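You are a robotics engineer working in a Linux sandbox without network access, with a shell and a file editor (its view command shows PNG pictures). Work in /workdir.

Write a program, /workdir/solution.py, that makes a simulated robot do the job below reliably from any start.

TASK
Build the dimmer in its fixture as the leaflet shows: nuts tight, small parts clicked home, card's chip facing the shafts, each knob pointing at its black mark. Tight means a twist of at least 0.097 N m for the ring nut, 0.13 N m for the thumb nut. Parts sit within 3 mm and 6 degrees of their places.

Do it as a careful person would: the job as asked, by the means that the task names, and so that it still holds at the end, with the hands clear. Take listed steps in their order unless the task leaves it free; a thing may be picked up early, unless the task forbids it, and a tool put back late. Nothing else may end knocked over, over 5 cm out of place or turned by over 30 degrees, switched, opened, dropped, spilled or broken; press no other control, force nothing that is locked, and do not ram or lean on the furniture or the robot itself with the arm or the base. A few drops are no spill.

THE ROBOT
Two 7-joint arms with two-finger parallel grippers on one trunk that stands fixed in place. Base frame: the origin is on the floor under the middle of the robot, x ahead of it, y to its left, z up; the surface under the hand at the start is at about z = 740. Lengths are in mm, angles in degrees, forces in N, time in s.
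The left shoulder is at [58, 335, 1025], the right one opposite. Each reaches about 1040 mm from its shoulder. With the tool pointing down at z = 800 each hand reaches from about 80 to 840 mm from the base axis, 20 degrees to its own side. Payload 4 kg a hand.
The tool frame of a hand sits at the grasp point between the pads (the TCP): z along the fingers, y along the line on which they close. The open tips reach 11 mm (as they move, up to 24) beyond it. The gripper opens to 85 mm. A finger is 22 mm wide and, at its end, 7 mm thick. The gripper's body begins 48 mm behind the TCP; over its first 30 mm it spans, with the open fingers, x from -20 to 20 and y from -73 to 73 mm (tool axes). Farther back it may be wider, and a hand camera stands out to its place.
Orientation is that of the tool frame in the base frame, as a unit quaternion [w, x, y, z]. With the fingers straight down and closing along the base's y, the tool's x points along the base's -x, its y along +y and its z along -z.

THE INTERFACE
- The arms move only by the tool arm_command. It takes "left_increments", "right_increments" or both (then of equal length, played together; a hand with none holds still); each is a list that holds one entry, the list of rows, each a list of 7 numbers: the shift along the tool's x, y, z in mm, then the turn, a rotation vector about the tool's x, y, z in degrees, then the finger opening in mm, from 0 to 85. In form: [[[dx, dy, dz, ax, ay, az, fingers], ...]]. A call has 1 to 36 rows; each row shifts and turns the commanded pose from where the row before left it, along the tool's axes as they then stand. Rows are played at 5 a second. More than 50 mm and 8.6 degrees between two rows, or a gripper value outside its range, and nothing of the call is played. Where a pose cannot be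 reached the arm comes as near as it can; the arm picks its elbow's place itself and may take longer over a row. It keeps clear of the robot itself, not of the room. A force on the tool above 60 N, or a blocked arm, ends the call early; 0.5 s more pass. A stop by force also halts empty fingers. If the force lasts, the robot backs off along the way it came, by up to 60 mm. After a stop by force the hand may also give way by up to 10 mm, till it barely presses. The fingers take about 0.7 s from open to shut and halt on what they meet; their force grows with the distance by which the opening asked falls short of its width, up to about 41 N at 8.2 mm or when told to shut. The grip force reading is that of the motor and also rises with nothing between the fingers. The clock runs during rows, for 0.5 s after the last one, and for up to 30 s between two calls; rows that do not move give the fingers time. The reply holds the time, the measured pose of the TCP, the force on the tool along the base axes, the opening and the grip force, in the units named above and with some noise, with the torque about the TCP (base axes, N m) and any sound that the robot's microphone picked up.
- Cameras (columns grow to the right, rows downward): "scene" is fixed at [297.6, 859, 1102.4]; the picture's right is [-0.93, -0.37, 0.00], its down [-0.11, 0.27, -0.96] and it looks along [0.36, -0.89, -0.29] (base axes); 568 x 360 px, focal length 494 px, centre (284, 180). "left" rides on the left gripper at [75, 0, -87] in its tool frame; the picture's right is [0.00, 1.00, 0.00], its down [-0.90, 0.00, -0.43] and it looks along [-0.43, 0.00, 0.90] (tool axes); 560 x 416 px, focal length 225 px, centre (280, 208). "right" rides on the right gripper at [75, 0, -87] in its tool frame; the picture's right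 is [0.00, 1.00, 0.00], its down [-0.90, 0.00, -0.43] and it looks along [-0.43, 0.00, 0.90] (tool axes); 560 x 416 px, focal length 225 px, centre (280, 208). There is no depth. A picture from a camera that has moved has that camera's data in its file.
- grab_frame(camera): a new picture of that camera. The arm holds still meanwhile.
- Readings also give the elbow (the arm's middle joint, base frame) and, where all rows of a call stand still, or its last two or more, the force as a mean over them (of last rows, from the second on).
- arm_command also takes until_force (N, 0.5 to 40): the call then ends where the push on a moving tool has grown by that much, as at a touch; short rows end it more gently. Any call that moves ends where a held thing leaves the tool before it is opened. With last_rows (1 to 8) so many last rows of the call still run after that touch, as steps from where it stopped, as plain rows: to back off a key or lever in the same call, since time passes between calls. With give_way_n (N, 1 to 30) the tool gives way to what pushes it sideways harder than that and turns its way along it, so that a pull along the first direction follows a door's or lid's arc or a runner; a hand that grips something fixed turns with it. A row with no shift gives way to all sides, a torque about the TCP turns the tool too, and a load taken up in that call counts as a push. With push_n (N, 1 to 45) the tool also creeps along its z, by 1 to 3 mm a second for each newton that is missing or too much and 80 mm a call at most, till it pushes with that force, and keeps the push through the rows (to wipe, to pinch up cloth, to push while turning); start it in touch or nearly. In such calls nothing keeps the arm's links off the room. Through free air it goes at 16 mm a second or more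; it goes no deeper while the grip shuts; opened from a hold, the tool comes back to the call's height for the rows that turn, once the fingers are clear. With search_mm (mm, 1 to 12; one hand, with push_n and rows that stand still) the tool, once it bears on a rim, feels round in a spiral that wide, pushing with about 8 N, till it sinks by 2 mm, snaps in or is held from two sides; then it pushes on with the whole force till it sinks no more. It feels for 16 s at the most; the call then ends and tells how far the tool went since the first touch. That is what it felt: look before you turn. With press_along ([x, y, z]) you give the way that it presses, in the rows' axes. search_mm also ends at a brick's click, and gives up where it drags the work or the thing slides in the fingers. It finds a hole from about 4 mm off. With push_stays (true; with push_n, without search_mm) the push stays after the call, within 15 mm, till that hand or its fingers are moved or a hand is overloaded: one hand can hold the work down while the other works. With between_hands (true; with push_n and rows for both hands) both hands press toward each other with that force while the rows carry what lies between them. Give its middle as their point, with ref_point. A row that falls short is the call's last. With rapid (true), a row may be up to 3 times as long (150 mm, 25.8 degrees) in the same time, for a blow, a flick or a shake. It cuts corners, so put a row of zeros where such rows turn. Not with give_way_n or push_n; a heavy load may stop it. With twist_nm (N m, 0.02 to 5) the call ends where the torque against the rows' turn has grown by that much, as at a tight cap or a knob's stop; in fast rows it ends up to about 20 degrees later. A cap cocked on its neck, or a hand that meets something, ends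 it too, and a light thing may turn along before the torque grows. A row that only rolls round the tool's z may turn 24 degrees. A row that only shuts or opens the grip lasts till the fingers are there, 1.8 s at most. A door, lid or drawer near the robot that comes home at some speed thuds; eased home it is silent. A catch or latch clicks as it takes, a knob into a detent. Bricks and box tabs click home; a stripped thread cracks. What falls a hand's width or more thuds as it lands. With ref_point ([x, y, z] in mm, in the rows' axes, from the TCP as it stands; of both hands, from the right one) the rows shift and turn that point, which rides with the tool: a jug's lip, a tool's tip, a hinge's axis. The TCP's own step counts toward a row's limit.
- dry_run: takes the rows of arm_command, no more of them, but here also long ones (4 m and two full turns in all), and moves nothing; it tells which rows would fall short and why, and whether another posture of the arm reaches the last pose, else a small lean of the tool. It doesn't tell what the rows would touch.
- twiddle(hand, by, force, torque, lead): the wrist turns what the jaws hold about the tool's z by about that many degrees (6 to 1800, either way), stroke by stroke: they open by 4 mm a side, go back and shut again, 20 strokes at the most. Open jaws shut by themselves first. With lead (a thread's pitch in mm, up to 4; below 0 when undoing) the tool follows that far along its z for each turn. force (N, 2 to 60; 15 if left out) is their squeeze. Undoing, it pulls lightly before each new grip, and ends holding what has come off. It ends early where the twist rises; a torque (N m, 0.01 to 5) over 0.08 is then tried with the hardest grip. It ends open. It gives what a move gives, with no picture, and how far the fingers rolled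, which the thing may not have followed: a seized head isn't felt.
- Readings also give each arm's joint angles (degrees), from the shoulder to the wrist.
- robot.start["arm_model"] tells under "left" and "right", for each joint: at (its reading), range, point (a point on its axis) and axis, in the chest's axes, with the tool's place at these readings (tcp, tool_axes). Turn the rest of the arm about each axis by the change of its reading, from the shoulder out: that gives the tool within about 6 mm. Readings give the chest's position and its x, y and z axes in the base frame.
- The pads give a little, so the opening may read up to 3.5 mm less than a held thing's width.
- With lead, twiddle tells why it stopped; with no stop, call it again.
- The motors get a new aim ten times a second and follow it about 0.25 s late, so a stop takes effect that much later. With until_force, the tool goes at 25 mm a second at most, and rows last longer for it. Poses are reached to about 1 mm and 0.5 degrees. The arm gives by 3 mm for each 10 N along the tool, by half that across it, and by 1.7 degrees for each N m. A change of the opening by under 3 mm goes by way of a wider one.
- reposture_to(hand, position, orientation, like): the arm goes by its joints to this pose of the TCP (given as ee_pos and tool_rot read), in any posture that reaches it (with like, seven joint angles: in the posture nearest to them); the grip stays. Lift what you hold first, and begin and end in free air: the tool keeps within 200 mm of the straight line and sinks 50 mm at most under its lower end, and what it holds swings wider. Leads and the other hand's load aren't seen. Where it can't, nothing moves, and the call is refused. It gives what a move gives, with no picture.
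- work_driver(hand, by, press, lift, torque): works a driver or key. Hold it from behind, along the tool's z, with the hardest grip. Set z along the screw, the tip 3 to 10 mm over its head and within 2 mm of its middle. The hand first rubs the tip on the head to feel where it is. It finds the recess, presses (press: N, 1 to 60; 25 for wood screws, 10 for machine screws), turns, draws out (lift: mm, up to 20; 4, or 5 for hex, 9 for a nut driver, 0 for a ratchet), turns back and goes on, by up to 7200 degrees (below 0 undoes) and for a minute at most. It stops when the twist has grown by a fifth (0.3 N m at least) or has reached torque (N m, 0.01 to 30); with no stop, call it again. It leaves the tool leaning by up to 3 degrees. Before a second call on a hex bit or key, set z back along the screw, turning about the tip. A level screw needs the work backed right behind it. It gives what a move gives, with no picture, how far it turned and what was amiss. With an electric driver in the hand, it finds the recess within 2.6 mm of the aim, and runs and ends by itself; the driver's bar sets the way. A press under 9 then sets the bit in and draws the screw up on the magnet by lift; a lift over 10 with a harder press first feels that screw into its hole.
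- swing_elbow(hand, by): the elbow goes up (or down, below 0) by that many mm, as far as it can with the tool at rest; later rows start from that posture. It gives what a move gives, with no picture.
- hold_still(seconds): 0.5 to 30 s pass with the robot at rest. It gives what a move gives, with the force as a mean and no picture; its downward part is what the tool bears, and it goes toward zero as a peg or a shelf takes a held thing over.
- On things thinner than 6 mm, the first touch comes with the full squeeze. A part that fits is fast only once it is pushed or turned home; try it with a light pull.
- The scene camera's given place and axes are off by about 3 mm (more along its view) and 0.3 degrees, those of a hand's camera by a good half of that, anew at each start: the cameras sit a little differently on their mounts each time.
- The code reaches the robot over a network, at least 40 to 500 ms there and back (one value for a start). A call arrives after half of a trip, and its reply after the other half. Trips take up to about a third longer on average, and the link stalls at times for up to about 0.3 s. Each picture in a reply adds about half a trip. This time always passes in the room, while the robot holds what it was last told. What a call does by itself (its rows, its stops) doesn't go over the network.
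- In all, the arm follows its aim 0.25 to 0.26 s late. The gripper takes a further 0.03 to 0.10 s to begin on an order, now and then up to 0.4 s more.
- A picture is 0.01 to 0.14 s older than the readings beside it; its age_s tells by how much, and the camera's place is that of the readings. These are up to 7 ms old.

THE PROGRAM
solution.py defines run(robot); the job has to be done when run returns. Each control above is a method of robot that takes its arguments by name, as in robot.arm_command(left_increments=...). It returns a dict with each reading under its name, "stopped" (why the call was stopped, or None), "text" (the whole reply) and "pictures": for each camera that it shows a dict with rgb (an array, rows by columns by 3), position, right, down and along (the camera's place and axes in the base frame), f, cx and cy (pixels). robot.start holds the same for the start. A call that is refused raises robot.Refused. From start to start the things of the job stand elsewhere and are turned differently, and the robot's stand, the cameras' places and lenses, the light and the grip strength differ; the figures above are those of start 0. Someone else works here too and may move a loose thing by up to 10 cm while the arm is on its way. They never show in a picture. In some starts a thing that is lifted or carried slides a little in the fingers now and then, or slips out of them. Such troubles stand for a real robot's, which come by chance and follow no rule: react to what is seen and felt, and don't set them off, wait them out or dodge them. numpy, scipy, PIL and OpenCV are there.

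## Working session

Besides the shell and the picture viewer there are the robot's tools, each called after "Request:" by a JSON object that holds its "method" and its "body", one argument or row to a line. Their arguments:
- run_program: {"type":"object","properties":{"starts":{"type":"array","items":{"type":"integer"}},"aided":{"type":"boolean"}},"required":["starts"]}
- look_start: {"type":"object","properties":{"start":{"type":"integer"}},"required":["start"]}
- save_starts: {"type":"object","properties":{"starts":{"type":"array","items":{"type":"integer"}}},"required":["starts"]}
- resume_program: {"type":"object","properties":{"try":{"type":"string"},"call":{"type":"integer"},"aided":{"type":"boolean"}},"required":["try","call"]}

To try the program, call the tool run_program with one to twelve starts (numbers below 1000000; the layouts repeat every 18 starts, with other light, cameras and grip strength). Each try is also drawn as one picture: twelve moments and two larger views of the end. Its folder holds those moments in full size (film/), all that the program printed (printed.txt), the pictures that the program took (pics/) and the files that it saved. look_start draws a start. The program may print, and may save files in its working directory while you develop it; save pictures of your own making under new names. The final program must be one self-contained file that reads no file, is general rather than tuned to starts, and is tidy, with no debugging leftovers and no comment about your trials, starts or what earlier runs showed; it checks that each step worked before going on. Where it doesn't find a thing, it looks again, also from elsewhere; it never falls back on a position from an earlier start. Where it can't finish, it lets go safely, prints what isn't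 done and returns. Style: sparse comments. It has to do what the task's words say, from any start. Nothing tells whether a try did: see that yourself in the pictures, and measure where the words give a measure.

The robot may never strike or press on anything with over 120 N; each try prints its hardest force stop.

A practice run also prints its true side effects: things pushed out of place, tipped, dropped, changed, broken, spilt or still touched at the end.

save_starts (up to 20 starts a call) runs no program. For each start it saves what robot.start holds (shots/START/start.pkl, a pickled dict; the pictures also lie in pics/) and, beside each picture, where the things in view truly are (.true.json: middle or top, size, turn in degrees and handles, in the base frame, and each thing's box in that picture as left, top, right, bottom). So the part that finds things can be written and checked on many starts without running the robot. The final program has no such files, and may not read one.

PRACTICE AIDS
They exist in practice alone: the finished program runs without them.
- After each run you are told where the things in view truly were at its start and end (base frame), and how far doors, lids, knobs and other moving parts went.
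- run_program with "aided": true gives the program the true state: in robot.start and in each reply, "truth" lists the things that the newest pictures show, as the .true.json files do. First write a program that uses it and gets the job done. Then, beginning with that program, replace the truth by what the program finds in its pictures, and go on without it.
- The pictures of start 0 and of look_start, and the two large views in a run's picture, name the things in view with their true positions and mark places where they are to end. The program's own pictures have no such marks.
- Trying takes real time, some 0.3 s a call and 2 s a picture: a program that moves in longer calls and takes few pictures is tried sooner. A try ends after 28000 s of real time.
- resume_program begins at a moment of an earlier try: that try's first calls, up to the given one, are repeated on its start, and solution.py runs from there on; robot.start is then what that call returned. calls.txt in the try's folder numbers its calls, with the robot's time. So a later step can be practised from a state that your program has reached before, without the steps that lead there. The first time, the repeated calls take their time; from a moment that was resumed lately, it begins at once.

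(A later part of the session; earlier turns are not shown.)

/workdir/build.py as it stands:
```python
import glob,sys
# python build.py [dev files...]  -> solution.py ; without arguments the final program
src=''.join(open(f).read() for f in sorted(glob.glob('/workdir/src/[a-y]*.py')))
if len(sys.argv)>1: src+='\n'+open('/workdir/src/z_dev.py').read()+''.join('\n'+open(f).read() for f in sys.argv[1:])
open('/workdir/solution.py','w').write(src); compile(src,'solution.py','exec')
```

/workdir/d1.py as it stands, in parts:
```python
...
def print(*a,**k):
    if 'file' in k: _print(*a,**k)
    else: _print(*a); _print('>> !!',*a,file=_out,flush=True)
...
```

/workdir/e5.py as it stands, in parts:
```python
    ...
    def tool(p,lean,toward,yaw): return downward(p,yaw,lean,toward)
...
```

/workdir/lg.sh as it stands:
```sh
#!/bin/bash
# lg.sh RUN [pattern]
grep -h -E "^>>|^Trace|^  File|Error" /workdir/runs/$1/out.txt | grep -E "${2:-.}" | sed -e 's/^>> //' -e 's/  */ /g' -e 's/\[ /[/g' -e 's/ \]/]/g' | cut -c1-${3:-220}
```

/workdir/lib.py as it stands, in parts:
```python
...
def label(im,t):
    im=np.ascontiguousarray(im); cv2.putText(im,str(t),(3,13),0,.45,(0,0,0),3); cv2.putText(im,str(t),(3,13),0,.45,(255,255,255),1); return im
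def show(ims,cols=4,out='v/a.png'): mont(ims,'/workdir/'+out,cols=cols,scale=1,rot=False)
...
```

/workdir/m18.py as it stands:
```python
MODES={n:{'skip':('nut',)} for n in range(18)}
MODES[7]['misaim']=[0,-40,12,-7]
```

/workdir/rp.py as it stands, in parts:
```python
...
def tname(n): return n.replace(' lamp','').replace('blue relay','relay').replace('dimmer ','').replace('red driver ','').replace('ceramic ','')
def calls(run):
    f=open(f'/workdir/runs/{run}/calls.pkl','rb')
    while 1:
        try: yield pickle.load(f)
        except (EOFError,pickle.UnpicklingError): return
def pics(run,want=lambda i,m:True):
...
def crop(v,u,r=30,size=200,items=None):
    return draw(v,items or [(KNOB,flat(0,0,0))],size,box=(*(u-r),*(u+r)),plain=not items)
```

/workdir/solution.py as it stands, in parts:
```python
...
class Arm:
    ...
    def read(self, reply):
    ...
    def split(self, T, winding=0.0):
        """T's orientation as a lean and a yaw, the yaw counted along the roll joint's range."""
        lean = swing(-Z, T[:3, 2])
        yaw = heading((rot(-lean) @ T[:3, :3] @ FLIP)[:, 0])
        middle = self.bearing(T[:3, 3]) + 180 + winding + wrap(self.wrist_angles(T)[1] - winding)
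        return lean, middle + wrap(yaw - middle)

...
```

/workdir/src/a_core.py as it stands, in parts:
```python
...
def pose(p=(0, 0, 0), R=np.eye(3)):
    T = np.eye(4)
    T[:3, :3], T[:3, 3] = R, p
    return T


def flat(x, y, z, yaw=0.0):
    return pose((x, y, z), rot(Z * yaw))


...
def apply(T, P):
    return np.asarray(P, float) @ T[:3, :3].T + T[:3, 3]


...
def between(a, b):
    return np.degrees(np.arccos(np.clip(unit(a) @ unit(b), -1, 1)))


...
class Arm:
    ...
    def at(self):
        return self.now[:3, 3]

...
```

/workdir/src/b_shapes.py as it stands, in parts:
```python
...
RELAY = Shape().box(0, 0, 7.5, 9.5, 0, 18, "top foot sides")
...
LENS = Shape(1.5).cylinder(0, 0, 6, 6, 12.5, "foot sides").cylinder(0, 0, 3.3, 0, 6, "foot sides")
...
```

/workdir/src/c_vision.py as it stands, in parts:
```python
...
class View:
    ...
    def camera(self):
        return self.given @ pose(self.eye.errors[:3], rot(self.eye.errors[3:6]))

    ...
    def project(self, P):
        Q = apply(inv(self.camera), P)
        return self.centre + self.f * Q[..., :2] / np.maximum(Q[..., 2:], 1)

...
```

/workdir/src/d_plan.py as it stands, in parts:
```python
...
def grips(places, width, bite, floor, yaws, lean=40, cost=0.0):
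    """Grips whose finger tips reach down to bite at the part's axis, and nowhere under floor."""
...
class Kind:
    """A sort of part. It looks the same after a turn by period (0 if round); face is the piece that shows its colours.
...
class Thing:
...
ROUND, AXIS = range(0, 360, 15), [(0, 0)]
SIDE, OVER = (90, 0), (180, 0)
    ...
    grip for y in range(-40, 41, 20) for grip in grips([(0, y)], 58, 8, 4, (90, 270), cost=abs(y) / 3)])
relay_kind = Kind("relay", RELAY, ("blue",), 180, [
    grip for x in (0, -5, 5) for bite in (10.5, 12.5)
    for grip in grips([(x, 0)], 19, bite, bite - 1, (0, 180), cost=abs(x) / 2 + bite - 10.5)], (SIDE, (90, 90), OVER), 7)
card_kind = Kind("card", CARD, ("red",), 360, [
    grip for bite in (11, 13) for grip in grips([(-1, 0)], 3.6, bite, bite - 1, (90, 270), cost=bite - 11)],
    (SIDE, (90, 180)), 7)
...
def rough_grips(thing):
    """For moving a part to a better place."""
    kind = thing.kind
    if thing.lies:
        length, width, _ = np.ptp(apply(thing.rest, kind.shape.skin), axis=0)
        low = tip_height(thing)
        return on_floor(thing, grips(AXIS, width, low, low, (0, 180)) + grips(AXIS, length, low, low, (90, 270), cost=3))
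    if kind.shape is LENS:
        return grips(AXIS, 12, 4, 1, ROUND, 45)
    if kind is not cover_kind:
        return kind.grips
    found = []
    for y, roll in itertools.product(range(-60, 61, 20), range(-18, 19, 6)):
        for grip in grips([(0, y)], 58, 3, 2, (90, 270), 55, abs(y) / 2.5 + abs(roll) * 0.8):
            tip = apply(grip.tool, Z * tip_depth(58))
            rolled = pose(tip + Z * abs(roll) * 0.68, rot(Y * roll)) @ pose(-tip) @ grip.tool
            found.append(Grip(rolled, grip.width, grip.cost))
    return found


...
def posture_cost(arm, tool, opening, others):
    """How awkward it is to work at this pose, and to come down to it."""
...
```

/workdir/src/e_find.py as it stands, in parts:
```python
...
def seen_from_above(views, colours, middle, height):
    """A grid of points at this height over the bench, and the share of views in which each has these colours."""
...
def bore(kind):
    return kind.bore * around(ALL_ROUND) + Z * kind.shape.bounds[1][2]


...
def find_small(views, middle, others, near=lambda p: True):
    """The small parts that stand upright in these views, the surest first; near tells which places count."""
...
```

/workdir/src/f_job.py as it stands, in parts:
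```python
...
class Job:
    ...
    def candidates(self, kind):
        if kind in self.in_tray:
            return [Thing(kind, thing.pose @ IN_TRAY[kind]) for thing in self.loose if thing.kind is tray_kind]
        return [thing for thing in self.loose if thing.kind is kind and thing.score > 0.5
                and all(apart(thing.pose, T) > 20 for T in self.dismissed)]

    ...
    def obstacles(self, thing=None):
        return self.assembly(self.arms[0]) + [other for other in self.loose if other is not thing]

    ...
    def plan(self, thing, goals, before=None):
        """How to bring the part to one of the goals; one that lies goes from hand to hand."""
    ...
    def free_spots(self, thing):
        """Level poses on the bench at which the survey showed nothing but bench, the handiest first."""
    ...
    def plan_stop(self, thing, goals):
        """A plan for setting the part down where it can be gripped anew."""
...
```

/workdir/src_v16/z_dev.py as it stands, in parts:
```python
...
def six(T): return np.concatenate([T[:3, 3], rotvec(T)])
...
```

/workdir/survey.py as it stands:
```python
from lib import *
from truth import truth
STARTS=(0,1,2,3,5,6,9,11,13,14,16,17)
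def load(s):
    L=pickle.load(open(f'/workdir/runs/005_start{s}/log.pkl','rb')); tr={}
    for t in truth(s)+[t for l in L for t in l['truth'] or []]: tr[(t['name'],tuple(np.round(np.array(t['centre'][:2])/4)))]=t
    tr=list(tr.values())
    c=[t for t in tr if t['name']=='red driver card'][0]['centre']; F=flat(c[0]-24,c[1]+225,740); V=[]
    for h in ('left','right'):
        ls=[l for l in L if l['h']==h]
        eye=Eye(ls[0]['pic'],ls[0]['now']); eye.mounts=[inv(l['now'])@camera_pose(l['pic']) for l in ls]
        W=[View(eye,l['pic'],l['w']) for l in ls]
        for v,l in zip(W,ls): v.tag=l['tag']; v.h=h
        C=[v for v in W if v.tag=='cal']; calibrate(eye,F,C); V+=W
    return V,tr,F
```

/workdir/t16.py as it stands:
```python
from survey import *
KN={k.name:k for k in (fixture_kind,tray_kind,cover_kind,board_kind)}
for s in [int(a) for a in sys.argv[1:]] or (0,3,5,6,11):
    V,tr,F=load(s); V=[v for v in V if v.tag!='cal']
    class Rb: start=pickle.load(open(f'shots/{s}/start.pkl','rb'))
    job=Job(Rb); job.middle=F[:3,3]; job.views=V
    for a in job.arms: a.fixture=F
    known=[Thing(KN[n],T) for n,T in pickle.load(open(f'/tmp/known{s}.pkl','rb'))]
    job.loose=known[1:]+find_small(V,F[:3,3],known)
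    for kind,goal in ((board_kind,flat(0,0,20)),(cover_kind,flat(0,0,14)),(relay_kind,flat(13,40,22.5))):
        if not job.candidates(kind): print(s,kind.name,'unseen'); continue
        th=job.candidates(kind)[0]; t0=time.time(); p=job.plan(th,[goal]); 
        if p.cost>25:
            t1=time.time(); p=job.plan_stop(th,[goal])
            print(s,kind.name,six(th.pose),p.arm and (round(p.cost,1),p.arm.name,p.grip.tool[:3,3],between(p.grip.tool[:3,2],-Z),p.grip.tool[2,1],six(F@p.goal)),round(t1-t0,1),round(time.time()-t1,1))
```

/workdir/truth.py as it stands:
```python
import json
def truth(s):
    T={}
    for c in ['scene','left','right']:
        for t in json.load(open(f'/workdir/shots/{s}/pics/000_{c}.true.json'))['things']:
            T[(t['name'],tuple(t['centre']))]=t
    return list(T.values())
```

```bash
cd /workdir && sed -i 's/around(ALL_ROUND)/around(ROUND)/' src/e_find.py && python build.py && cat > lint.py <<'E'
import symtable,builtins,sys,ast,re
src=open('/workdir/solution.py').read()
top=symtable.symtable(src,'s','exec'); G={s.get_name() for s in top.get_symbols() if s.is_assigned() or s.is_imported() or s.is_namespace()}
used=set()
def walk(t):
    for s in t.get_symbols():
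        if s.is_referenced() and (s.is_global() or t is top):
            used.add(s.get_name())
            if s.get_name() not in G and not hasattr(builtins,s.get_name()): print('undefined',s.get_name(),'in',t.get_name())
        elif t.get_type()=='function' and s.is_local() and not s.is_referenced() and s.get_name()not in('_','self','.0') and not any(s.get_name() in [x.get_name() for x in c.get_symbols()] for c in t.get_children()): print('unused local',s.get_name(),'in',t.get_name())
    for c in t.get_children(): walk(c)
walk(top); print('unused globals',G-used)
tree=ast.parse(src); attrs={n.attr for n in ast.walk(tree) if isinstance(n,ast.Attribute) and isinstance(n.ctx,ast.Load)}
for c in [n for n in tree.body if isinstance(n,ast.ClassDef)]:
    for f in c.body:
        if isinstance(f,ast.FunctionDef) and f.name not in attrs and not f.name.startswith('__'): print('unused method',c.name,f.name)
defined={n.attr for n in ast.walk(tree) if isinstance(n,ast.Attribute) and isinstance(n.ctx,ast.Store)}|{n.name for n in ast.walk(tree) if isinstance(n,ast.FunctionDef)}|{n.target.id for n in ast.walk(tree) if isinstance(n,ast.AnnAssign)}
print('attrs on own objects not defined',{n.attr for n in ast.walk(tree) if isinstance(n,ast.Attribute) and isinstance(n.value,ast.Name) and n.value.id in('self','arm','job','thing','kind','step','plan','grip','view','giver','taker','hold','seen')}-defined)
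for i,l in enumerate(src.split('\n'),1):
    if len(l)>120: print('long',i,len(l))
E
python lint.py; timeout 500 python -u t16.py 0 1 3 5 6 11
```

```text
unused local i in together
unused local xx in edges
unused local xy in edges
unused local yy in edges
unused local steep in edges
unused local T in support
unused local others in support
unused local shape in fit
unused local others in fit
unused local T in turned
unused local thing in on_floor
unused local chart in slab_guesses
unused local face in slab_guesses
unused local near in find_large
unused local x in floor_under
unused local y in floor_under
unused local p in lambda
unused local kind in find_fallen
unused local middle in find_fallen
unused local near in find_fallen
undefined self in top
undefined thing in top
unused local arm in assembly
unused local thing in obstacles
unused globals {'run', 'DOME', 'MARK'}
attrs on own objects not defined set()
long 769 121
long 779 122
long 803 121
long 836 121
long 1072 124
long 1562 122
0 cover [ 766.37   -3.81  740.      0.     -0.   -178.77] (np.float64(8.8), 'right', array([ 0.  ,  6.19, 24.17]), np.float64(35.0000001636537), np.float64(0.0), array([ 540., -110.,  740.,    0.,    0.,    0.])) 0.3 2.6
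1 relay [ 801.04 -315.52  740.     -0.     -0.    -89.84] None 0.0 4.3
3 cover [900.08 -92.5  740.     0.    -0.    16.68] (np.float64(35.7), 'left', array([-3.85, 30.98, 34.5 ]), np.float64(52.31445945113759), np.float64(0.3090169943749474), array([ 640., -190.,  740.,    0.,    0.,    0.])) 0.0 5.3
5 board [831.25 238.74 740.     0.     0.   176.39] (np.float64(8.6), 'left', array([ -8.04, -21.96,  40.38]), np.float64(20.000000314837724), np.float64(0.0), array([ 590., -190.,  740.,    0.,    0.,  180.])) 0.4 2.9
6 cover [ 814.59 -150.66  740.      0.     -0.    172.95] None 0.0 2.0
11 cover [836.5   17.39 740.    -0.    -0.    -8.93] (np.float64(16.0), 'right', array([ -1.3 , -10.98,  26.89]), np.float64(50.262865156422805), np.float64(-0.10452846326765347), array([ 570., -220.,  740.,    0.,    0.,    0.])) 0.0 3.8
```

```bash
cd /workdir && cat survey.py | head -30; cat > t35.py <<'E'
from survey import *
KN={k.name:k for k in (fixture_kind,tray_kind,cover_kind,board_kind)}
s=int(sys.argv[1])
V,tr,F=load(s); V=[v for v in V if v.tag!='cal']
class Rb: start=pickle.load(open(f'shots/{s}/start.pkl','rb'))
job=Job(Rb); job.middle=F[:3,3]; job.views=V
for a in job.arms: a.fixture=F
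known=[Thing(KN[n],T) for n,T in pickle.load(open(f'/tmp/known{s}.pkl','rb'))]
job.loose=known[1:]+find_small(V,F[:3,3],known)
print(F[:3,3],[(t.kind.name,*map(int,t.at[:2])) for t in job.loose])
th=job.candidates(cover_kind)[0]
S=list(job.free_spots(th)); print(len(S))
for T in S[:20]: print(six(T)[[0,1,5]],round(job.plan(Thing(cover_kind,T),[flat(0,0,14)],th).cost,1))
C=sorted((g.cost+posture_cost(a,th.pose@g.tool,67,job.obstacles(th)),a.name,round(g.cost,1)) for g in rough_grips(th) for a in job.arms); print(C[:5])
cells,share=seen_from_above(V,('bench',),job.middle,0)
cv2.imwrite('v/a.png',cv2.resize((share[::-1,::-1]*255).astype(np.uint8),None,fx=3,fy=3,interpolation=0))
E
python t35.py 6
```

```text
from lib import *
from truth import truth
STARTS=(0,1,2,3,5,6,9,11,13,14,16,17)
def load(s):
    L=pickle.load(open(f'/workdir/runs/005_start{s}/log.pkl','rb')); tr={}
    for t in truth(s)+[t for l in L for t in l['truth'] or []]: tr[(t['name'],tuple(np.round(np.array(t['centre'][:2])/4)))]=t
    tr=list(tr.values())
    c=[t for t in tr if t['name']=='red driver card'][0]['centre']; F=flat(c[0]-24,c[1]+225,740); V=[]
    for h in ('left','right'):
        ls=[l for l in L if l['h']==h]
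        eye=Eye(ls[0]['pic'],ls[0]['now']); eye.mounts=[inv(l['now'])@camera_pose(l['pic']) for l in ls]
        W=[View(eye,l['pic'],l['w']) for l in ls]
        for v,l in zip(W,ls): v.tag=l['tag']; v.h=h
        C=[v for v in W if v.tag=='cal']; calibrate(eye,F,C); V+=W
    return V,tr,F
[690. -60. 740.] [('tray', 689, -330), ('cover', 814, -150), ('board', 836, 79), ('thumb nut', 556, 271), ('ring nut', 585, 13), ('ring nut', 536, 149), ('ring nut', 725, 247), ('ring nut', 731, 209), ('red lens', 574, -80), ('yellow lens', 830, -304), ('green lens', 570, -284), ('red knob', 615, 180), ('green knob', 690, 140), ('blue knob', 737, 131), ('blue lens', 609, -316), ('relay', 612, -237), ('thumb nut', 583, 75), ('yellow lens', 764, 298), ('yellow lens', 1060, -1)]
4
[ 790. -160.    0.] 60.0
[ 790. -160.  180.] 60.0
[ 790. -100.    0.] 60.0
[ 790. -100.  180.] 60.0
[(np.float64(7.936707120253619), 'right', 6.8), (np.float64(7.995506310468732), 'right', 6.8), (np.float64(8.276987181669336), 'right', 7.8), (np.float64(8.293153702737772), 'right', 7.8), (8.8, 'right', 8.8)]
```

View /workdir/v/a.png

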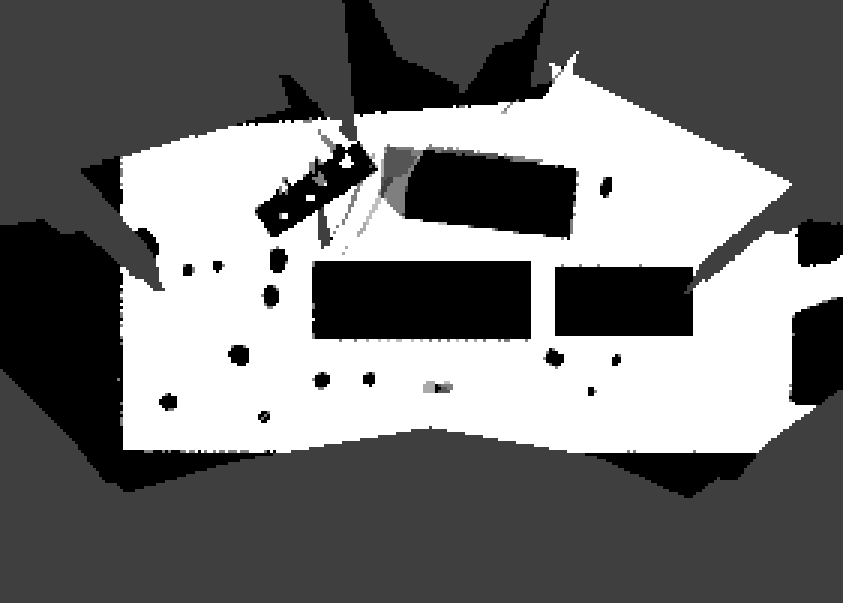

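```bash
cd /workdir && for s in 3 4 6 11 8; do echo == $s; ./lg.sh 016_start$s | awk '/==== cover/,/==== left thumb/' | grep -v "^survey" | cut -c1-170 | head -14; done; ./lg.sh 016_start1 | awk '/==== relay/,/==== card/' | grep -v ^survey| cut -c1-170
```

```text
== 3
==== cover t= 201.9 call 99 22:11:41 cpu=15
STOP plan (np.float64(35.45047661035465), 'left', array([-99.4 , -180.27, -0.44, 0.01, 0. , -0.]))
hover left cover 0.7s [-0.51 0.07 0. -0.16] s=0.82 TRUE d=[-0.3 0.2 0.] yaw=0 tilt=0
take left cover [898.25 -93.2 739.97] w=58 cost=33.5 lean=41 yaw=102 stretch=725
!! cover: the fingers closed to 60.5 mm on the cover
==== cover t= 224.5 call 111 22:12:07 cpu=17
STOP plan (np.float64(35.18612139275601), 'left', array([-99.4 , -140.27, -0.43, 0.01, 0. , -0.]))
hover left cover 0.6s [-0.08 0.61 0. -0.14] s=0.85 TRUE d=[-0. -0.3 0.] yaw=0 tilt=0
take left cover [899.01 -92.71 739.97] w=58 cost=33.5 lean=41 yaw=102 stretch=726
taken 59.8 23.5 TRUE d=[0.4 -0.5 -7.8] yaw=-1 tilt=0
!! cover: the left hand did not get to its place: stopped in row 12 (left hand): the held thing left the tool; the commanded pose is now the measured one
!! SKIPPED cover
END 22:13:06 cpu=26
== 4
==== cover t= 192.4 call 94 22:11:41 cpu=15
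STOP plan (np.float64(14.44184558845905), 'right', array([-100.14, -340.44, -0.05, -0.03, -0.02, -0.04]))
hover right cover 0.7s [-0.4 0.04 0. 0.06] s=0.83 TRUE d=[-0.4 0. 0.4] yaw=0 tilt=0
take right cover [803.44 -161. 739.59] w=58 cost=13.0 lean=6 yaw=100 stretch=729
taken 59.4 25.9 TRUE d=[-1. 0.7 -3.] yaw=1 tilt=0
hover right cover 0.5s [-0.72 0.19 0. -0.12] s=0.83 TRUE d=[-0.4 0.8 0.9] yaw=0 tilt=0
take right cover [589.42 -350.83 739.06] w=58 cost=0.0 lean=0 yaw=270 stretch=532
taken 57.9 26.3 TRUE d=[0.3 1.6 1.] yaw=-0 tilt=0
inhand [0.55 -0. 0.] [0. 0.86 0.46] sup 0.59 189 TRUE d=[-0.2 0.5 1.] yaw=1 tilt=0
press cover False [-2.61 -5.68 11.77] 21s
inhand [0.65 -0. -0.02] [-0. 1.28 -0.2] sup 0.53 189 TRUE d=[0.1 0.2 2.] yaw=1 tilt=0
press cover False [-2.61 0.61 7.17] 17s
inhand [-1.3 -0. 0.05] [-0.01 -0.35 -0.25] sup 0.28 186 TRUE d=[0.3 0.9 2.9] yaw=-0 tilt=2
press cover False [-1.81 0.59 5.76] 17s
== 6
==== cover t= 240.5 call 97 22:12:41 cpu=15
STOP plan (np.float64(12.830750119620907), 'right', array([78.92, -399.97, -0.12, -0.03, -0.03, 104.91]))
hover right cover 0.5s [0.14 -0.08 0. 0.11] s=0.83 TRUE d=[0.6 -0.2 0.2] yaw=-0 tilt=0
take right cover [815.43 -149.79 739.8] w=58 cost=11.2 lean=12 yaw=264 stretch=728
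taken 59.6 44.4 TRUE d=[0.9 0.6 -3.5] yaw=-0 tilt=0
hover right cover 0.4s [0.82 -0.85 0. 0.31] s=0.84 TRUE d=[0.6 0.2 0.1] yaw=-0 tilt=0
take right cover [769.36 -459.16 739.86] w=58 cost=0.0 lean=0 yaw=195 stretch=723
taken 57.9 44.6 TRUE d=[1.4 0.1 0.1] yaw=-0 tilt=0
inhand [-1. 0. -0.01] [-0. -2.42 -0.18] sup 0.47 178 TRUE d=[0.9 -0.7 -4.] yaw=-0 tilt=0
press cover False [0.96 -0.46 3.96] 28s
inhand [0.19 -0. 0.] [-0. -0.52 0.11] sup 0.48 180 TRUE d=[1.5 -0.1 -3.7] yaw=-1 tilt=2
press cover False [0.66 0.28 3.37] 28s
inhand [0.33 0.01 0.01] [0.07 -0.9 -1.33] sup 0.54 180 TRUE d=[1.1 -0.3 -2.4] yaw=-0 tilt=1
press cover False [-0.98 -1.32 3.09] 28s
== 11
==== cover t= 243.5 call 112 22:12:02 cpu=16
STOP plan (np.float64(20.654538063657075), 'right', array([-119.31, -260.39, -0.21, -0.04, -0.05, 0.07]))
hover right cover 0.5s [0.79 -0.37 0. -0.09] s=0.77 TRUE d=[-0.8 0.7 -0.1] yaw=-0 tilt=0
take right cover [836.8 17.33 740.07] w=58 cost=19.5 lean=35 yaw=83 stretch=726
taken 59.1 39.8 TRUE d=[-0.6 0.6 -3.8] yaw=0 tilt=1
hover right cover 0.5s [0.29 -0.13 -0. 0.83] s=0.75 TRUE d=[-0.5 0.7 0.2] yaw=0 tilt=0
take right cover [571.52 -220.74 739.8] w=58 cost=1.0 lean=5 yaw=271 stretch=521
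taken 58.1 40.3 TRUE d=[-0.6 0.6 0.] yaw=0 tilt=0
inhand [0.54 -0. 0.05] [-0.01 0.56 0.15] sup 0.65 189 TRUE d=[-0.2 -0.6 -0.3] yaw=0 tilt=0
press cover True [-0.42 1.31 1.18] 8s
check [-0.44 0.68 0.07] sup 0.77 285 TRUE d=[-0.9 0.4 0.2] yaw=-0 tilt=0 
==== left thumb nut t= 307.3 call 143 22:13:24 cpu=20
== 8
==== cover t= 242.9 call 100 22:12:46 cpu=14
hover left cover 0.6s [0.02 -0.82 0. -0.03] s=0.74 TRUE d=[0.8 0.3 0.2] yaw=-0 tilt=0
take left cover [796.16 48.74 739.81] w=58 cost=7.0 lean=35 yaw=274 stretch=728
taken 57.8 33.5 TRUE d=[-0.2 0.3 0.7] yaw=0 tilt=0
inhand [-1.83 0. 1.29] [0.03 -0.09 0.04] sup 0.55 310 TRUE d=[0.7 2.4 1.] yaw=-0 tilt=1
press cover True [-0.76 -2.53 0.26] 13s
check [-1.35 -0.09 -0.14] sup 0.66 276 TRUE d=[0.8 0.5 0.1] yaw=0 tilt=0 
==== left thumb nut t= 292.7 call 119 22:13:55 cpu=15
==== relay t= 102.0 call 40 22:09:16 cpu=11
hover right relay 0.4s [0.76 0.55 -0. -4.33] s=0.91 TRUE d=[-0.2 -0.5 0.2] yaw=-0 tilt=0
take right relay [801.25 -314.5 739.82] w=15 cost=1.0 lean=5 yaw=175 stretch=716
taken 15.2 22.9 TRUE d=[-0.2 -0.8 0.3] yaw=-0 tilt=0
inhand [0. -0. -0.] [-0. -0. 0.] sup 0.37 26 TRUE d=[-0.1 -0.5 0.2] yaw=-0 tilt=0
press relay True [-0.18 -0.93 -0.37] 6s
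check [0. 0. -0.] sup 0.62 47 TRUE d=[0.5 -0.7 0.] yaw=-0 tilt=1 
==== card t= 141.0 call 58 22:10:10 cpu=12
```

```bash
cd /workdir && python - <<'E'
def sub(p, old, new, n=1):
    s=open(p).read(); assert s.count(old)==n,(p,old,s.count(old)); open(p,'w').write(s.replace(old,new))
D='src/d_plan.py'
sub(D,'''relay_kind = Kind("relay", RELAY, ("blue",), 180, [
    grip for x in (0, -5, 5) for bite in (10.5, 12.5)
    for grip in grips([(x, 0)], 19, bite, bite - 1, (0, 180), cost=abs(x) / 2 + bite - 10.5)], (SIDE, (90, 90), OVER), 7)
''','''relay_kind = Kind("relay", RELAY, ("blue",), 180, [
    grip for x, width, yaw, cost in ((0, 19, 0, 0), (-5, 19, 0, 2.5), (5, 19, 0, 2.5), (0, 15, 90, 2))
    for up in (0, 2) for grip in grips([(x, 0)], width, 10.5 + up, 9.5 + up, (yaw, yaw + 180), cost=cost + up)],
    (SIDE, (90, 90), OVER), 7)
''')
sub(D,'''    for y, roll in itertools.product(range(-60, 61, 20), range(-18, 19, 6)):
        for grip in grips([(0, y)], 58, 3, 2, (90, 270), 55, abs(y) / 2.5 + abs(roll) * 0.8):
''','''    for y, roll in itertools.product(range(-100, 101, 25), (0, -3, 3, -6, 6, -10, 10, -15, 15)):
        for grip in grips([(0, y)], 58, 3, 2, (90, 270), 65, abs(y) / 10 + abs(roll) * 1.3):
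''')
sub(D,'''    if kind.shape is LENS:
        return grips(AXIS, 12, 4, 1, ROUND, 45)
''','''    if kind.shape is LENS:
        return grips(AXIS, 12, 4, 1, ROUND, 45)
    if kind is relay_kind:
        return grips(AXIS, 19, 6, 2, (0, 180), 45) + grips(AXIS, 15, 6, 2, (90, 270), 45)
''')
E
cat > t16.py <<'E'
from rp import *
for run in sys.argv[1:]:
    V=[]; 
    for v in pics(run,lambda i,m:'survey' in m['caller'] or m['caller'][-1]=='look_closely'):
        if 'survey' in v.caller: V.append(v)
        else: last=v; break
    class Rb: start=next(calls(run))[2]
    job=Job(Rb); F=last.F; job.middle=F[:3,3]; job.views=V[:4]; job.loose=last.loose
    for a in job.arms: a.fixture=F
    for kind,goal in ((board_kind,flat(0,0,20)),(cover_kind,flat(0,0,14)),(relay_kind,flat(13,40,22.5))):
        if not job.candidates(kind): print(run,kind.name,'unseen'); continue
        th=job.candidates(kind)[0]; t0=time.time(); p=job.plan(th,[goal]); 
        if p.cost>25:
            t1=time.time(); p=job.plan_stop(th,[goal])
            print(run,kind.name,six(th.pose)[[0,1,5]],p.arm and (round(float(p.cost),1),p.arm.name,apply(p.grip.tool,Z*20),round(between(p.grip.tool[:3,2],-Z)),round(np.degrees(p.grip.tool[2,1])),six(F@p.goal)[[0,1,5]]),round(t1-t0,1),round(time.time()-t1,1))
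        elif p.cost>10: print(run,kind.name,'direct',p.cost)
E
timeout 550 python -u t16.py 016_start{1,3,4,5,6,8,11} 015_start0
```

```text
016_start3 cover [898.76 -93.12  16.88] (29.0, 'left', array([ 0.04, 95.66, 14.1 ]), 50, 6, array([819.79, 190.46,  45.  ])) 0.0 6.6
016_start4 cover [ 803.83 -160.98    9.59] (10.2, 'right', array([0.07, 0.06, 6.45]), 8, -6, array([ 590.21, -349.6 ,    0.  ])) 0.0 2.5
016_start5 board [831.73 238.85 176.23] (8.6, 'left', array([-12.87, -17.13,  21.59]), 20, 0, array([ 589.81, -190.49,  180.  ])) 0.3 2.0
016_start6 cover [ 815.56 -149.89  172.93] (10.3, 'right', array([-0.03, -5.71,  8.11]), 25, 3, array([ 770.11, -460.64,  105.  ])) 0.0 3.1
016_start11 cover [836.08  17.82  -8.83] (19.0, 'right', array([ 0.04,  4.34, 14.1 ]), 50, -6, array([ 569.5 , -219.62,    0.  ])) 0.0 5.1
015_start0 cover [ 766.14   -3.44 -178.76] (8.3, 'right', array([-0.  , -5.51,  6.95]), 30, 0, array([ 539.33, -109.99,    0.  ])) 0.1 1.9
```

```bash
cd /workdir && python build.py d1.py m18.py
```

```text
(no output)
```

Request:
{"method": "run_program", "body": {
  "starts": [3,7,1,5],
  "aided": true
}}

```text
start 3: the program ran to its end; ended at 995 s after 378 calls; force stops 0; side effects: none; picture: runs/018_start3/film.png
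truly, at the start (base frame, mm): dimmer board middle [879.0, 247.0, 764.0], turned -35.0 degrees; dimmer cover middle [898.0, -93.0, 755.0], turned -73.0 degrees; blue relay middle [647.0, -53.0, 749.0], turned 161.0 degrees; red driver card middle [764.0, -235.0, 753.0], turned -90.0 degrees; ceramic fuse middle [764.0, -325.0, 755.0], turned -90.0 degrees; ring nut middle [726.0, 282.0, 744.0], turned 6.0 degrees; red knob middle [671.0, 180.0, 749.0], turned 99.0 degrees; red lamp lens middle [598.0, -399.0, 749.0], turned 0.0 degrees; ring nut middle [710.0, 344.0, 744.0], turned -112.0 degrees; yellow knob middle [784.0, 346.0, 749.0], turned -24.0 degrees; yellow lamp lens middle [578.0, -343.0, 749.0], turned -117.0 degrees; ring nut middle [682.0, 231.0, 744.0], turned -88.0 degrees; green knob middle [666.0, 4.0, 749.0], turned 134.0 degrees; green lamp lens middle [634.0, 76.0, 749.0], turned 168.0 degrees; ring nut middle [584.0, 109.0, 744.0], turned -89.0 degrees; blue knob middle [643.0, 268.0, 749.0], turned -96.0 degrees
truly, at the end (base frame, mm): dimmer cover middle [740.0, -10.0, 769.0], turned -90.0 degrees; ring nut middle [726.0, 282.0, 744.0], turned 6.0 degrees; red knob middle [731.0, 51.0, 804.0], turned -90.0 degrees; red lamp lens middle [758.0, 50.0, 787.0], turned 148.0 degrees; ring nut middle [710.0, 344.0, 744.0], turned -112.0 degrees; yellow knob middle [731.0, 11.0, 804.0], turned -91.0 degrees; yellow lamp lens middle [758.0, 10.0, 787.0], turned -56.0 degrees; ring nut middle [682.0, 231.0, 744.0], turned -88.0 degrees; green knob middle [731.0, -29.0, 804.0], turned -90.0 degrees; green lamp lens middle [758.0, -30.0, 787.0], turned 167.0 degrees; ring nut middle [584.0, 109.0, 744.0], turned -89.0 degrees; blue knob middle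 [731.0, -69.0, 804.0], turned -89.0 degrees; blue lamp lens middle [758.0, -70.0, 787.0], turned 101.0 degrees; thumb nut middle [628.0, 227.0, 746.0], turned 112.0 degrees; thumb nut middle [606.0, 164.0, 746.0], turned 50.0 degrees; lead box middle [665.0, -525.0, 760.0], turned -2.0 degrees

start 7: the program ran to its end; ended at 1077 s after 501 calls; force stops 0; side effects: none; picture: runs/018_start7/film.png
truly, at the start (base frame, mm): dimmer board middle [811.0, 154.0, 764.0], turned -46.0 degrees; dimmer cover middle [772.0, -162.0, 755.0], turned -89.0 degrees; blue relay middle [553.0, -69.0, 749.0], turned 37.0 degrees; red driver card middle [664.0, -185.0, 753.0], turned -90.0 degrees; ceramic fuse middle [664.0, -275.0, 755.0], turned -90.0 degrees; ring nut middle [608.0, 364.0, 744.0], turned 42.0 degrees; red knob middle [676.0, 282.0, 749.0], turned -54.0 degrees; red lamp lens middle [530.0, -252.0, 749.0], turned -13.0 degrees; ring nut middle [474.0, 223.0, 744.0], turned -116.0 degrees; yellow knob middle [751.0, 361.0, 749.0], turned 32.0 degrees; ring nut middle [592.0, 300.0, 744.0], turned -56.0 degrees; green knob middle [675.0, 219.0, 749.0], turned -70.0 degrees; green lamp lens middle [492.0, -186.0, 749.0], turned -179.0 degrees; ring nut middle [575.0, 228.0, 744.0], turned 119.0 degrees; blue knob middle [779.0, 290.0, 749.0], turned -128.0 degrees; blue lamp lens middle [556.0, -202.0, 749.0], turned -134.0 degrees
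truly, at the end (base frame, mm): dimmer cover middle [640.0, 40.0, 769.0], turned -90.0 degrees; ring nut middle [608.0, 364.0, 744.0], turned 42.0 degrees; red knob middle [630.0, 99.0, 804.0], turned -98.0 degrees; red lamp lens middle [658.0, 100.0, 787.0], turned -14.0 degrees; ring nut middle [474.0, 223.0, 744.0], turned -116.0 degrees; yellow knob middle [630.0, 59.0, 804.0], turned -79.0 degrees; yellow lamp lens middle [658.0, 60.0, 787.0], turned 77.0 degrees; ring nut middle [592.0, 300.0, 744.0], turned -56.0 degrees; green knob middle [630.0, 19.0, 805.0], turned -132.0 degrees; green lamp lens middle [658.0, 20.0, 787.0], turned -179.0 degrees; blue knob middle [629.0, -21.0, 804.0], turned -90.0 degrees; blue lamp lens middle [658.0, -20.0, 787.0], turned -134.0 degrees; thumb nut middle [496.0, 319.0, 746.0], turned -53.0 degrees; thumb nut middle [534.0, 199.0, 746.0], turned -115.0 degrees; lead box middle [565.0, -475.0, 760.0], turned -2.0 degrees; blue lid middle [655.0, 585.0, 757.0], turned -90.0 degrees
red knob: the red knob does not point at its mark
red knob: the red knob does not point at its mark
red knob: the red knob does not point at its mark
red knob: the red knob does not point at its mark
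red knob: the red knob does not point at its mark
red knob: the red knob does not point at its mark
gave up on the red knob; not done: turning the knobs to their marks

start 1: the program ran to its end; ended at 576 s after 262 calls; force stops 0; side effects: none; picture: runs/018_start1/film.png
truly, at the start (base frame, mm): dimmer board middle [786.0, 139.0, 764.0], turned 6.0 degrees; dimmer cover middle [784.0, -100.0, 755.0], turned 54.0 degrees; blue relay middle [801.0, -315.0, 749.0], turned -5.0 degrees; red driver card middle [664.0, -235.0, 753.0], turned -90.0 degrees; ceramic fuse middle [665.0, -325.0, 755.0], turned -90.0 degrees; ring nut middle [634.0, 344.0, 744.0], turned 133.0 degrees; red knob middle [747.0, 209.0, 749.0], turned -99.0 degrees; red lamp lens middle [531.0, -22.0, 749.0], turned 157.0 degrees; ring nut middle [486.0, 202.0, 744.0], turned -97.0 degrees; yellow knob middle [604.0, 303.0, 749.0], turned -22.0 degrees; yellow lamp lens middle [519.0, 40.0, 749.0], turned -8.0 degrees; ring nut middle [627.0, 239.0, 744.0], turned -142.0 degrees; green knob middle [676.0, 218.0, 749.0], turned 32.0 degrees; green lamp lens middle [488.0, 59.0, 749.0], turned 145.0 degrees; ring nut middle [597.0, 194.0, 744.0], turned -171.0 degrees; blue knob middle [671.0, 290.0, 749.0], turned -105.0 degrees
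truly, at the end (base frame, mm): dimmer board middle [640.0, -10.0, 784.0], turned -90.0 degrees; dimmer cover middle [640.0, -10.0, 769.0], turned -90.0 degrees; ring nut middle [634.0, 344.0, 744.0], turned 133.0 degrees; red knob middle [630.0, 50.0, 804.0], turned -91.0 degrees; red lamp lens middle [658.0, 50.0, 787.0], turned 159.0 degrees; ring nut middle [486.0, 202.0, 744.0], turned -97.0 degrees; yellow knob middle [630.0, 10.0, 804.0], turned -90.0 degrees; yellow lamp lens middle [658.0, 10.0, 787.0], turned -7.0 degrees; ring nut middle [627.0, 239.0, 744.0], turned -142.0 degrees; green knob middle [630.0, -30.0, 804.0], turned -91.0 degrees; green lamp lens middle [658.0, -30.0, 787.0], turned 145.0 degrees; ring nut middle [597.0, 194.0, 744.0], turned -171.0 degrees; blue knob middle [630.0, -70.0, 804.0], turned -90.0 degrees; blue lamp lens middle [659.0, -70.0, 787.0], turned 87.0 degrees; thumb nut middle [513.0, 160.0, 746.0], turned 130.0 degrees; lead box middle [565.0, -525.0, 760.0], turned -2.0 degrees

start 5: the program ran to its end; ended at 1205 s after 447 calls; force stops 0; side effects: none; picture: runs/018_start5/film.png
truly, at the start (base frame, mm): dimmer board middle [832.0, 239.0, 764.0], turned 86.0 degrees; dimmer cover middle [825.0, 18.0, 755.0], turned -122.0 degrees; blue relay middle [560.0, -76.0, 749.0], turned 85.0 degrees; red driver card middle [714.0, -235.0, 753.0], turned -90.0 degrees; ceramic fuse middle [715.0, -325.0, 755.0], turned -90.0 degrees; ring nut middle [569.0, 338.0, 744.0], turned -82.0 degrees; red knob middle [724.0, 232.0, 749.0], turned -160.0 degrees; red lamp lens middle [611.0, -47.0, 749.0], turned 84.0 degrees; ring nut middle [635.0, 336.0, 744.0], turned 156.0 degrees;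 yellow knob middle [687.0, 335.0, 749.0], turned -168.0 degrees; yellow lamp lens middle [874.0, -147.0, 749.0], turned -44.0 degrees; ring nut middle [521.0, 109.0, 744.0], turned -157.0 degrees; green knob middle [587.0, 94.0, 749.0], turned 135.0 degrees; green lamp lens middle [626.0, 74.0, 749.0], turned -8.0 degrees; ring nut middle [588.0, 42.0, 744.0], turned 46.0 degrees; blue knob middle [627.0, 182.0, 749.0], turned -86.0 degrees
truly, at the end (base frame, mm): dimmer board middle [690.0, -10.0, 784.0], turned -90.0 degrees; dimmer cover middle [690.0, -11.0, 769.0], turned -90.0 degrees; red knob middle [724.0, 232.0, 749.0], turned -160.0 degrees; red lamp lens middle [708.0, 49.0, 787.0], turned 84.0 degrees; yellow knob middle [687.0, 335.0, 749.0], turned -168.0 degrees; yellow lamp lens middle [708.0, 9.0, 787.0], turned -44.0 degrees; green knob middle [587.0, 94.0, 749.0], turned 135.0 degrees; green lamp lens middle [708.0, -31.0, 787.0], turned -38.0 degrees; blue knob middle [627.0, 182.0, 749.0], turned -86.0 degrees; thumb nut middle [559.0, 258.0, 746.0], turned -57.0 degrees; thumb nut middle [570.0, 156.0, 746.0], turned -100.0 degrees; lead box middle [615.0, -525.0, 760.0], turned -2.0 degrees; blue lid middle [705.0, 535.0, 757.0], turned -90.0 degrees; potentiometer box middle [605.0, -620.0, 765.0], turned 3.0 degrees; nut box middle [765.0, -530.0, 756.0], turned 4.0 degrees; knob box middle [760.0, -620.0, 762.0], turned -5.0 degrees
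blue lens: the blue lens slipped in the fingers or out of them
blue lens: the blue lens slipped in the fingers or out of them
blue lens: the blue lens did not go into its place
blue lens: the blue lens did not go into its place
blue lens: the blue lens did not go into its place
blue lens: the blue lens did not go into its place
gave up on the blue lens; not done: blue lens, red knob, yellow knob, green knob, blue knob
```

```bash
cd /workdir; ./lg.sh 018_start5 | awk '/==== blue lens/,0' | cut -c1-230 | head -60
```

```text
==== blue lens t= 438.9 call 189 01:14:21 cpu=32
plan ('blue lens', 737, -436, 86) cost=8.0 right w=12.0 lean=0
hover right blue lens 0.4s [73.54 46.86 0. -0.] s=0.77 fall=0 TRUE d=[1.1 0.7 -0.1] yaw=0 tilt=154
plan ('blue lens', 810, -389, 76) cost=12.5 right w=12.0 lean=10
hover right blue lens 0.2s [4.01 3.01 0. -0.] s=0.93 fall=0 TRUE d=[0.1 -0.4 -0.1] yaw=0 tilt=180
grasp right blue lens [814.89 -386.64 740.26] w=11.6 g=37.3 yaw=180 stretch=703
inhand [0. 0. 0.] [0. 0. 0.] sup 0.29 25 TRUE d=[0.7 0.5 -0.4] yaw=0 tilt=180
inhand [0. 0. 0.] [0. 0. 0.] sup 0.28 25 TRUE d=[0.7 0.3 -0.4] yaw=0 tilt=179
inhand [0. 0. 0.] [0. 0. 0.] sup 0.33 25 TRUE d=[0.4 -0.3 -0.8] yaw=0 tilt=179
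!! blue lens: the blue lens slipped in the fingers or out of them
put_down right blue lens [589.42 -30.31 740.26 0. 0. 60.]
==== blue lens t= 552.0 call 226 01:17:16 cpu=39
survey blue lens 6s [('tray', 689, -279, 81), ('red knob', 724, 232, 95), ('thumb nut', 559, 258, 95), ('thumb nut', 569, 155, 95), ('ring nut', 587, 40, 95), ('ring nut', 520, 108, 95), ('ring nut', 635, 335, 95), ('rin
plan ('blue lens', 587, -32, 89) cost=8.0 right w=12.0 lean=0
hover right blue lens 0.7s [1.11 0.94 0. 0.] s=0.88 fall=0 TRUE d=[-0.4 0.1 -0.1] yaw=0 tilt=164
grasp right blue lens [588.38 -31.11 740.26] w=12.4 g=38.4 yaw=180 stretch=610
inhand [0. 0. 0.] [0. 0. 0.] sup 0.47 25 TRUE d=[0.1 0.7 -0.2] yaw=0 tilt=164
!! blue lens: the blue lens slipped in the fingers or out of them
put_down right blue lens [589.42 -70.31 740.26 0. 0. 0.]
==== blue lens t= 641.0 call 257 01:18:40 cpu=52
survey blue lens 5s [('tray', 689, -279, 81), ('red knob', 724, 231, 96), ('thumb nut', 559, 257, 95), ('thumb nut', 569, 155, 95), ('ring nut', 587, 40, 95), ('ring nut', 520, 108, 95), ('ring nut', 635, 335, 95), ('rin
plan ('blue lens', 587, -71, 90) cost=8.0 right w=12.0 lean=0
hover right blue lens 0.6s [0.77 1.23 0. -0.] s=0.95 fall=0 TRUE d=[0.3 0. -0.1] yaw=0 tilt=180
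grasp right blue lens [588.69 -70.02 740.26] w=12.1 g=37.8 yaw=180 stretch=592
inhand [0. 0. 0.] [0. 0. 0.] sup 0.50 25 TRUE d=[0.3 -0.2 -0.2] yaw=0 tilt=176
inhand [0. 0. 0.] [0. 0. 0.] sup 0.42 25 TRUE d=[0.8 -0.3 0.5] yaw=0 tilt=176
inhand [0. 0. 0.] [0. 0. 0.] sup 0.43 25 TRUE d=[0.4 -0.2 -0.1] yaw=0 tilt=177
!! blue lens: the blue lens did not go into its place
put_down right blue lens [589.42 -70.31 740.26 0. 0. 0.]
==== blue lens t= 781.5 call 303 01:21:27 cpu=64
survey blue lens 5s [('tray', 689, -279, 82), ('red knob', 724, 231, 97), ('thumb nut', 559, 257, 95), ('thumb nut', 569, 155, 95), ('ring nut', 587, 40, 95), ('ring nut', 520, 107, 95), ('ring nut', 635, 335, 95), ('rin
plan ('blue lens', 587, -72, 91) cost=8.0 right w=12.0 lean=0
hover right blue lens 0.5s [1.36 0.93 0. -0.] s=0.95 fall=0 TRUE d=[-0.2 -0.6 -0.1] yaw=0 tilt=180
grasp right blue lens [589.2 -71.44 740.26] w=12.0 g=37.7 yaw=180 stretch=592
inhand [0. 0. 0.] [0. 0. 0.] sup 0.48 25 TRUE d=[-0.3 -0.1 -0.7] yaw=0 tilt=176
inhand [0. 0. 0.] [0. 0. 0.] sup 0.51 25 TRUE d=[-0.7 0.2 -0.5] yaw=0 tilt=177
inhand [0. 0. 0.] [0. 0. 0.] sup 0.51 25 TRUE d=[-0.3 -0. 0.1] yaw=0 tilt=177
!! blue lens: the blue lens did not go into its place
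put_down right blue lens [589.42 -70.31 740.26 0. 0. 0.]
==== blue lens t= 925.8 call 352 01:25:49 cpu=75
survey blue lens 4s [('tray', 689, -279, 77), ('red knob', 723, 232, 98), ('thumb nut', 569, 155, 95), ('ring nut', 587, 40, 95), ('ring nut', 520, 108, 95), ('ring nut', 634, 335, 95), ('ring nut', 568, 337, 95), ('yell
plan ('blue lens', 587, -72, 94) cost=8.0 right w=12.0 lean=0
hover right blue lens 0.6s [0.71 1.06 -0. -0.] s=0.95 fall=0 TRUE d=[0.1 -0.6 -0.1] yaw=0 tilt=180
grasp right blue lens [587.91 -71.4 740.26] w=12.1 g=37.7 yaw=180 stretch=590
inhand [0. 0. 0.] [0. 0. 0.] sup 0.53 25 TRUE d=[0.3 0.3 -0.7] yaw=0 tilt=176
inhand [0. 0. 0.] [0. 0. 0.] sup 0.45 25 TRUE d=[-0.2 -0.3 -0.1] yaw=0 tilt=176
inhand [0. 0. 0.] [0. 0. 0.] sup 0.50 25 TRUE d=[-0.1 -0.5 -0.3] yaw=0 tilt=177
!! blue lens: the blue lens did not go into its place
put_down right blue lens [589.42 -70.31 740.26 0. 0. 15.]
==== blue lens t= 1066.8 call 400 01:29:50 cpu=84
survey blue lens 4s [('tray', 689, -280, 79), ('red knob', 724, 231, 97), ('thumb nut', 569, 155, 95), ('ring nut', 587, 40, 95), ('ring nut', 520, 107, 95), ('ring nut', 635, 335, 95), ('ring nut', 568, 337, 95), ('blue
plan ('blue lens', 586, -71, 95) cost=8.0 right w=12.0 lean=0
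hover right blue lens 0.6s [0.85 1.65 0. -0.] s=0.95 fall=0 TRUE d=[0. -0.9 -0.1] yaw=0 tilt=180
grasp right blue lens [586.99 -70.06 740.26] w=12.1 g=37.5 yaw=180 stretch=590
inhand [0. 0. 0.] [0. 0. 0.] sup 0.42 25 TRUE d=[0.3 -0. -1.] yaw=0 tilt=180
inhand [0. 0. 0.] [0. 0. 0.] sup 0.39 25 TRUE d=[-0.1 0.4 -0.7] yaw=0 tilt=180
inhand [0. 0. 0.] [0. 0. 0.] sup 0.38 25 TRUE d=[-0.1 -0.2 -0.3] yaw=0 tilt=180
!! blue lens: the blue lens did not go into its place
!! gave up on the blue lens; not done: blue lens, red knob, yellow knob, green knob, blue knob
put_down right blue lens [589.42 -70.31 740.26 0. 0. 0.]
```

```bash
cd /workdir && awk '/==== blue knob/,0' runs/018_start7/out.txt | awk '/>> shows/,0' | head -32 | sed -e 's/  */ /g' | cut -c1-220
```

```text
>> shows True TRUE d=[-0.1 -0.5 -0.4] yaw=0 tilt=0
 #275 arm l18 t=619.9 [607.2, 109.1, 865.1] F[-0.2, 0.1, 0.1] w84.7 g0.1
 #276 gra camera=left pic56
 #277 arm l13 t=624.0 [630.6, 99.1, 867.9] F[0.4, -0.6, 0.4] w29.8 g0.1
 #278 arm l9 until_force=6 t=626.4 [630.7, 99.2, 842.4] F[-0.2, -0.2, -0.1] w29.8 g0.2
 #279 arm l7 until_force=5 t=628.3 [630.4, 99.5, 825.4] F[-0.3, 0.8, -0.4] w29.8 g0.1
 #280 arm l2 t=629.7 [630.4, 99.5, 825.4] F[-0.2, -0.3, -0.6] w20.5 g38.3
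>> grasp left red knob [630.32 99.48 795.48] w=20.5 g=38.3 yaw=217 stretch=625
 #281 arm l6 twist_nm=0.15 t=630.7 [630.5, 99.6, 825.4] F[0.2, -0.4, 0.7] w20.5 g39.0 STOP row 2: the torque grew by the amount asked [meas]
 #282 arm l2 t=632.0 [630.5, 99.6, 825.4] F[0.4, -0.1, 0.3] w25.4 g0.0
 #283 arm l8 t=634.2 [629.7, 99.1, 869.9] F[-0.2, 0.8, 0.4] w25.4 g0.1
 #284 arm l14 t=638.2 [607.5, 108.6, 865.3] F[0.0, -0.5, 0.0] w85.3 g0.0
 #285 gra camera=left pic57
 #286 arm l13 t=642.1 [630.4, 99.9, 868.5] F[-0.3, 0.0, 0.0] w29.1 g0.0
 #287 arm l9 until_force=6 t=644.5 [629.9, 99.9, 841.9] F[0.7, 0.3, -0.3] w29.1 g0.0
 #288 arm l7 until_force=5 t=646.5 [629.5, 99.1, 826.7] F[0.4, -0.3, 0.6] w29.1 g0.1
 #289 arm l4 until_force=5 t=647.8 [629.3, 99.4, 825.6] F[0.4, 0.1, 0.7] w29.1 g0.0
 #290 arm l2 t=649.0 [630.3, 99.5, 825.9] F[-0.1, -0.2, 0.0] w20.5 g39.1
>> grasp left red knob [630.32 99.48 795.48] w=20.5 g=39.1 yaw=216 stretch=625
 #291 arm l6 twist_nm=0.15 t=650.0 [630.6, 99.7, 825.9] F[0.7, 0.4, -1.1] w20.5 g39.2 STOP row 3: the torque grew by the amount asked [meas]
 #292 arm l2 t=651.1 [630.1, 99.2, 825.9] F[0.3, 0.0, 0.0] w25.5 g0.0
 #293 arm l8 t=653.3 [630.1, 99.0, 872.1] F[0.9, 0.6, 0.6] w25.5 g0.1
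 #294 arm l14 t=657.3 [607.9, 109.8, 866.4] F[-0.4, 0.9, -0.2] w85.1 g0.0
 #295 gra camera=left pic58
 #296 arm l13 t=661.4 [630.2, 98.9, 868.0] F[-0.3, -0.2, 0.2] w29.2 g0.0
 #297 arm l9 until_force=6 t=663.8 [630.5, 98.8, 842.7] F[0.0, -0.5, -0.4] w29.2 g0.1
 #298 arm l7 until_force=5 t=665.8 [630.2, 99.3, 826.5] F[-0.8, 0.5, 0.1] w29.2 g0.0
 #299 arm l2 t=666.9 [630.2, 99.5, 826.6] F[0.3, 1.0, -0.7] w20.5 g38.1
>> grasp left red knob [630.32 99.48 795.48] w=20.5 g=38.1 yaw=217 stretch=625
 #300 arm l6 twist_nm=0.15 t=667.9 [630.3, 99.6, 826.6] F[0.7, -1.1, 0.8] w20.5 g38.6 STOP row 2: the torque grew by the amount asked [meas]
 #301 arm l2 t=669.0 [629.8, 99.6, 826.6] F[0.7, 0.4, -0.1] w25.5 g0.0
 #302 arm l8 t=671.2 [629.9, 100.2, 871.0] F[0.3, 0.1, -0.5] w25.5 g0.0
```

```bash
cd /workdir && cat > t36.py <<'E'
from rp import *
run,name=sys.argv[1:3]; last=None; n=-1
for nm,kw,r in calls(run):
    if nm=='meta': continue
    n+=1
    if isinstance(r,dict):
        for t in r.get('truth') or []:
            if tname(t['name'])==name:
                k=(*np.round(t['centre']),t.get('tilt'))
                if last is None or np.abs(np.array(k,float)-last).max()>2: print(n,r.get('t'),nm,kw.get('camera'),t['centre'],t.get('tilt'),t['yaw']); last=np.array(k,float)
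E
python t36.py 018_start5 "blue lens" | head -14
cat > t37.py <<'E'
from rp import *
ims=[]
for v in pics('018_start5',lambda i,m:m['caller'][-1]=='look_closely'):
    for t in v.truth:
        if 'lens' in t['name']:
            c=np.array(t['centre']); u=v.project(c)
            if np.linalg.norm(c-v.camera[:3,3])<190 and c[2]<760 and (u>25).all() and (u<v.size-25).all(): ims.append(label(crop(v,u,22,170),f"{v.i} {t['name'][:3]} t{t['tilt']}"))
show(ims[:18],6)
E
python t37.py
```

```text
3 None grab_frame left [738.0, -436.0, 749.0] 0 -88.0
190 446.8 arm_command None [812.0, -389.0, 749.0] 153 -44.0
192 451.6 arm_command None [815.0, -387.0, 749.0] 180 -42.0
197 459.0 arm_command None [816.0, -388.0, 762.0] 180 -42.0
198 465.5 arm_command None [707.0, -71.0, 828.0] 180 -42.0
199 467.9 arm_command None [707.0, -68.0, 802.0] 180 -42.0
201 470.0 arm_command None [706.0, -70.0, 796.0] 180 -42.0
204 474.6 arm_command None [708.0, -69.0, 792.0] 180 -42.0
206 493.2 arm_command None [709.0, -66.0, 798.0] 179 -42.0
207 494.8 arm_command None [706.0, -69.0, 802.0] 180 -41.0
210 498.3 arm_command None [707.0, -69.0, 796.0] 179 -42.0
211 500.4 arm_command None [708.0, -68.0, 792.0] 179 -42.0
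212 511.4 arm_command None [702.0, -53.0, 792.0] 178 -42.0
213 512.6 arm_command None [701.0, -53.0, 797.0] 178 -42.0
```

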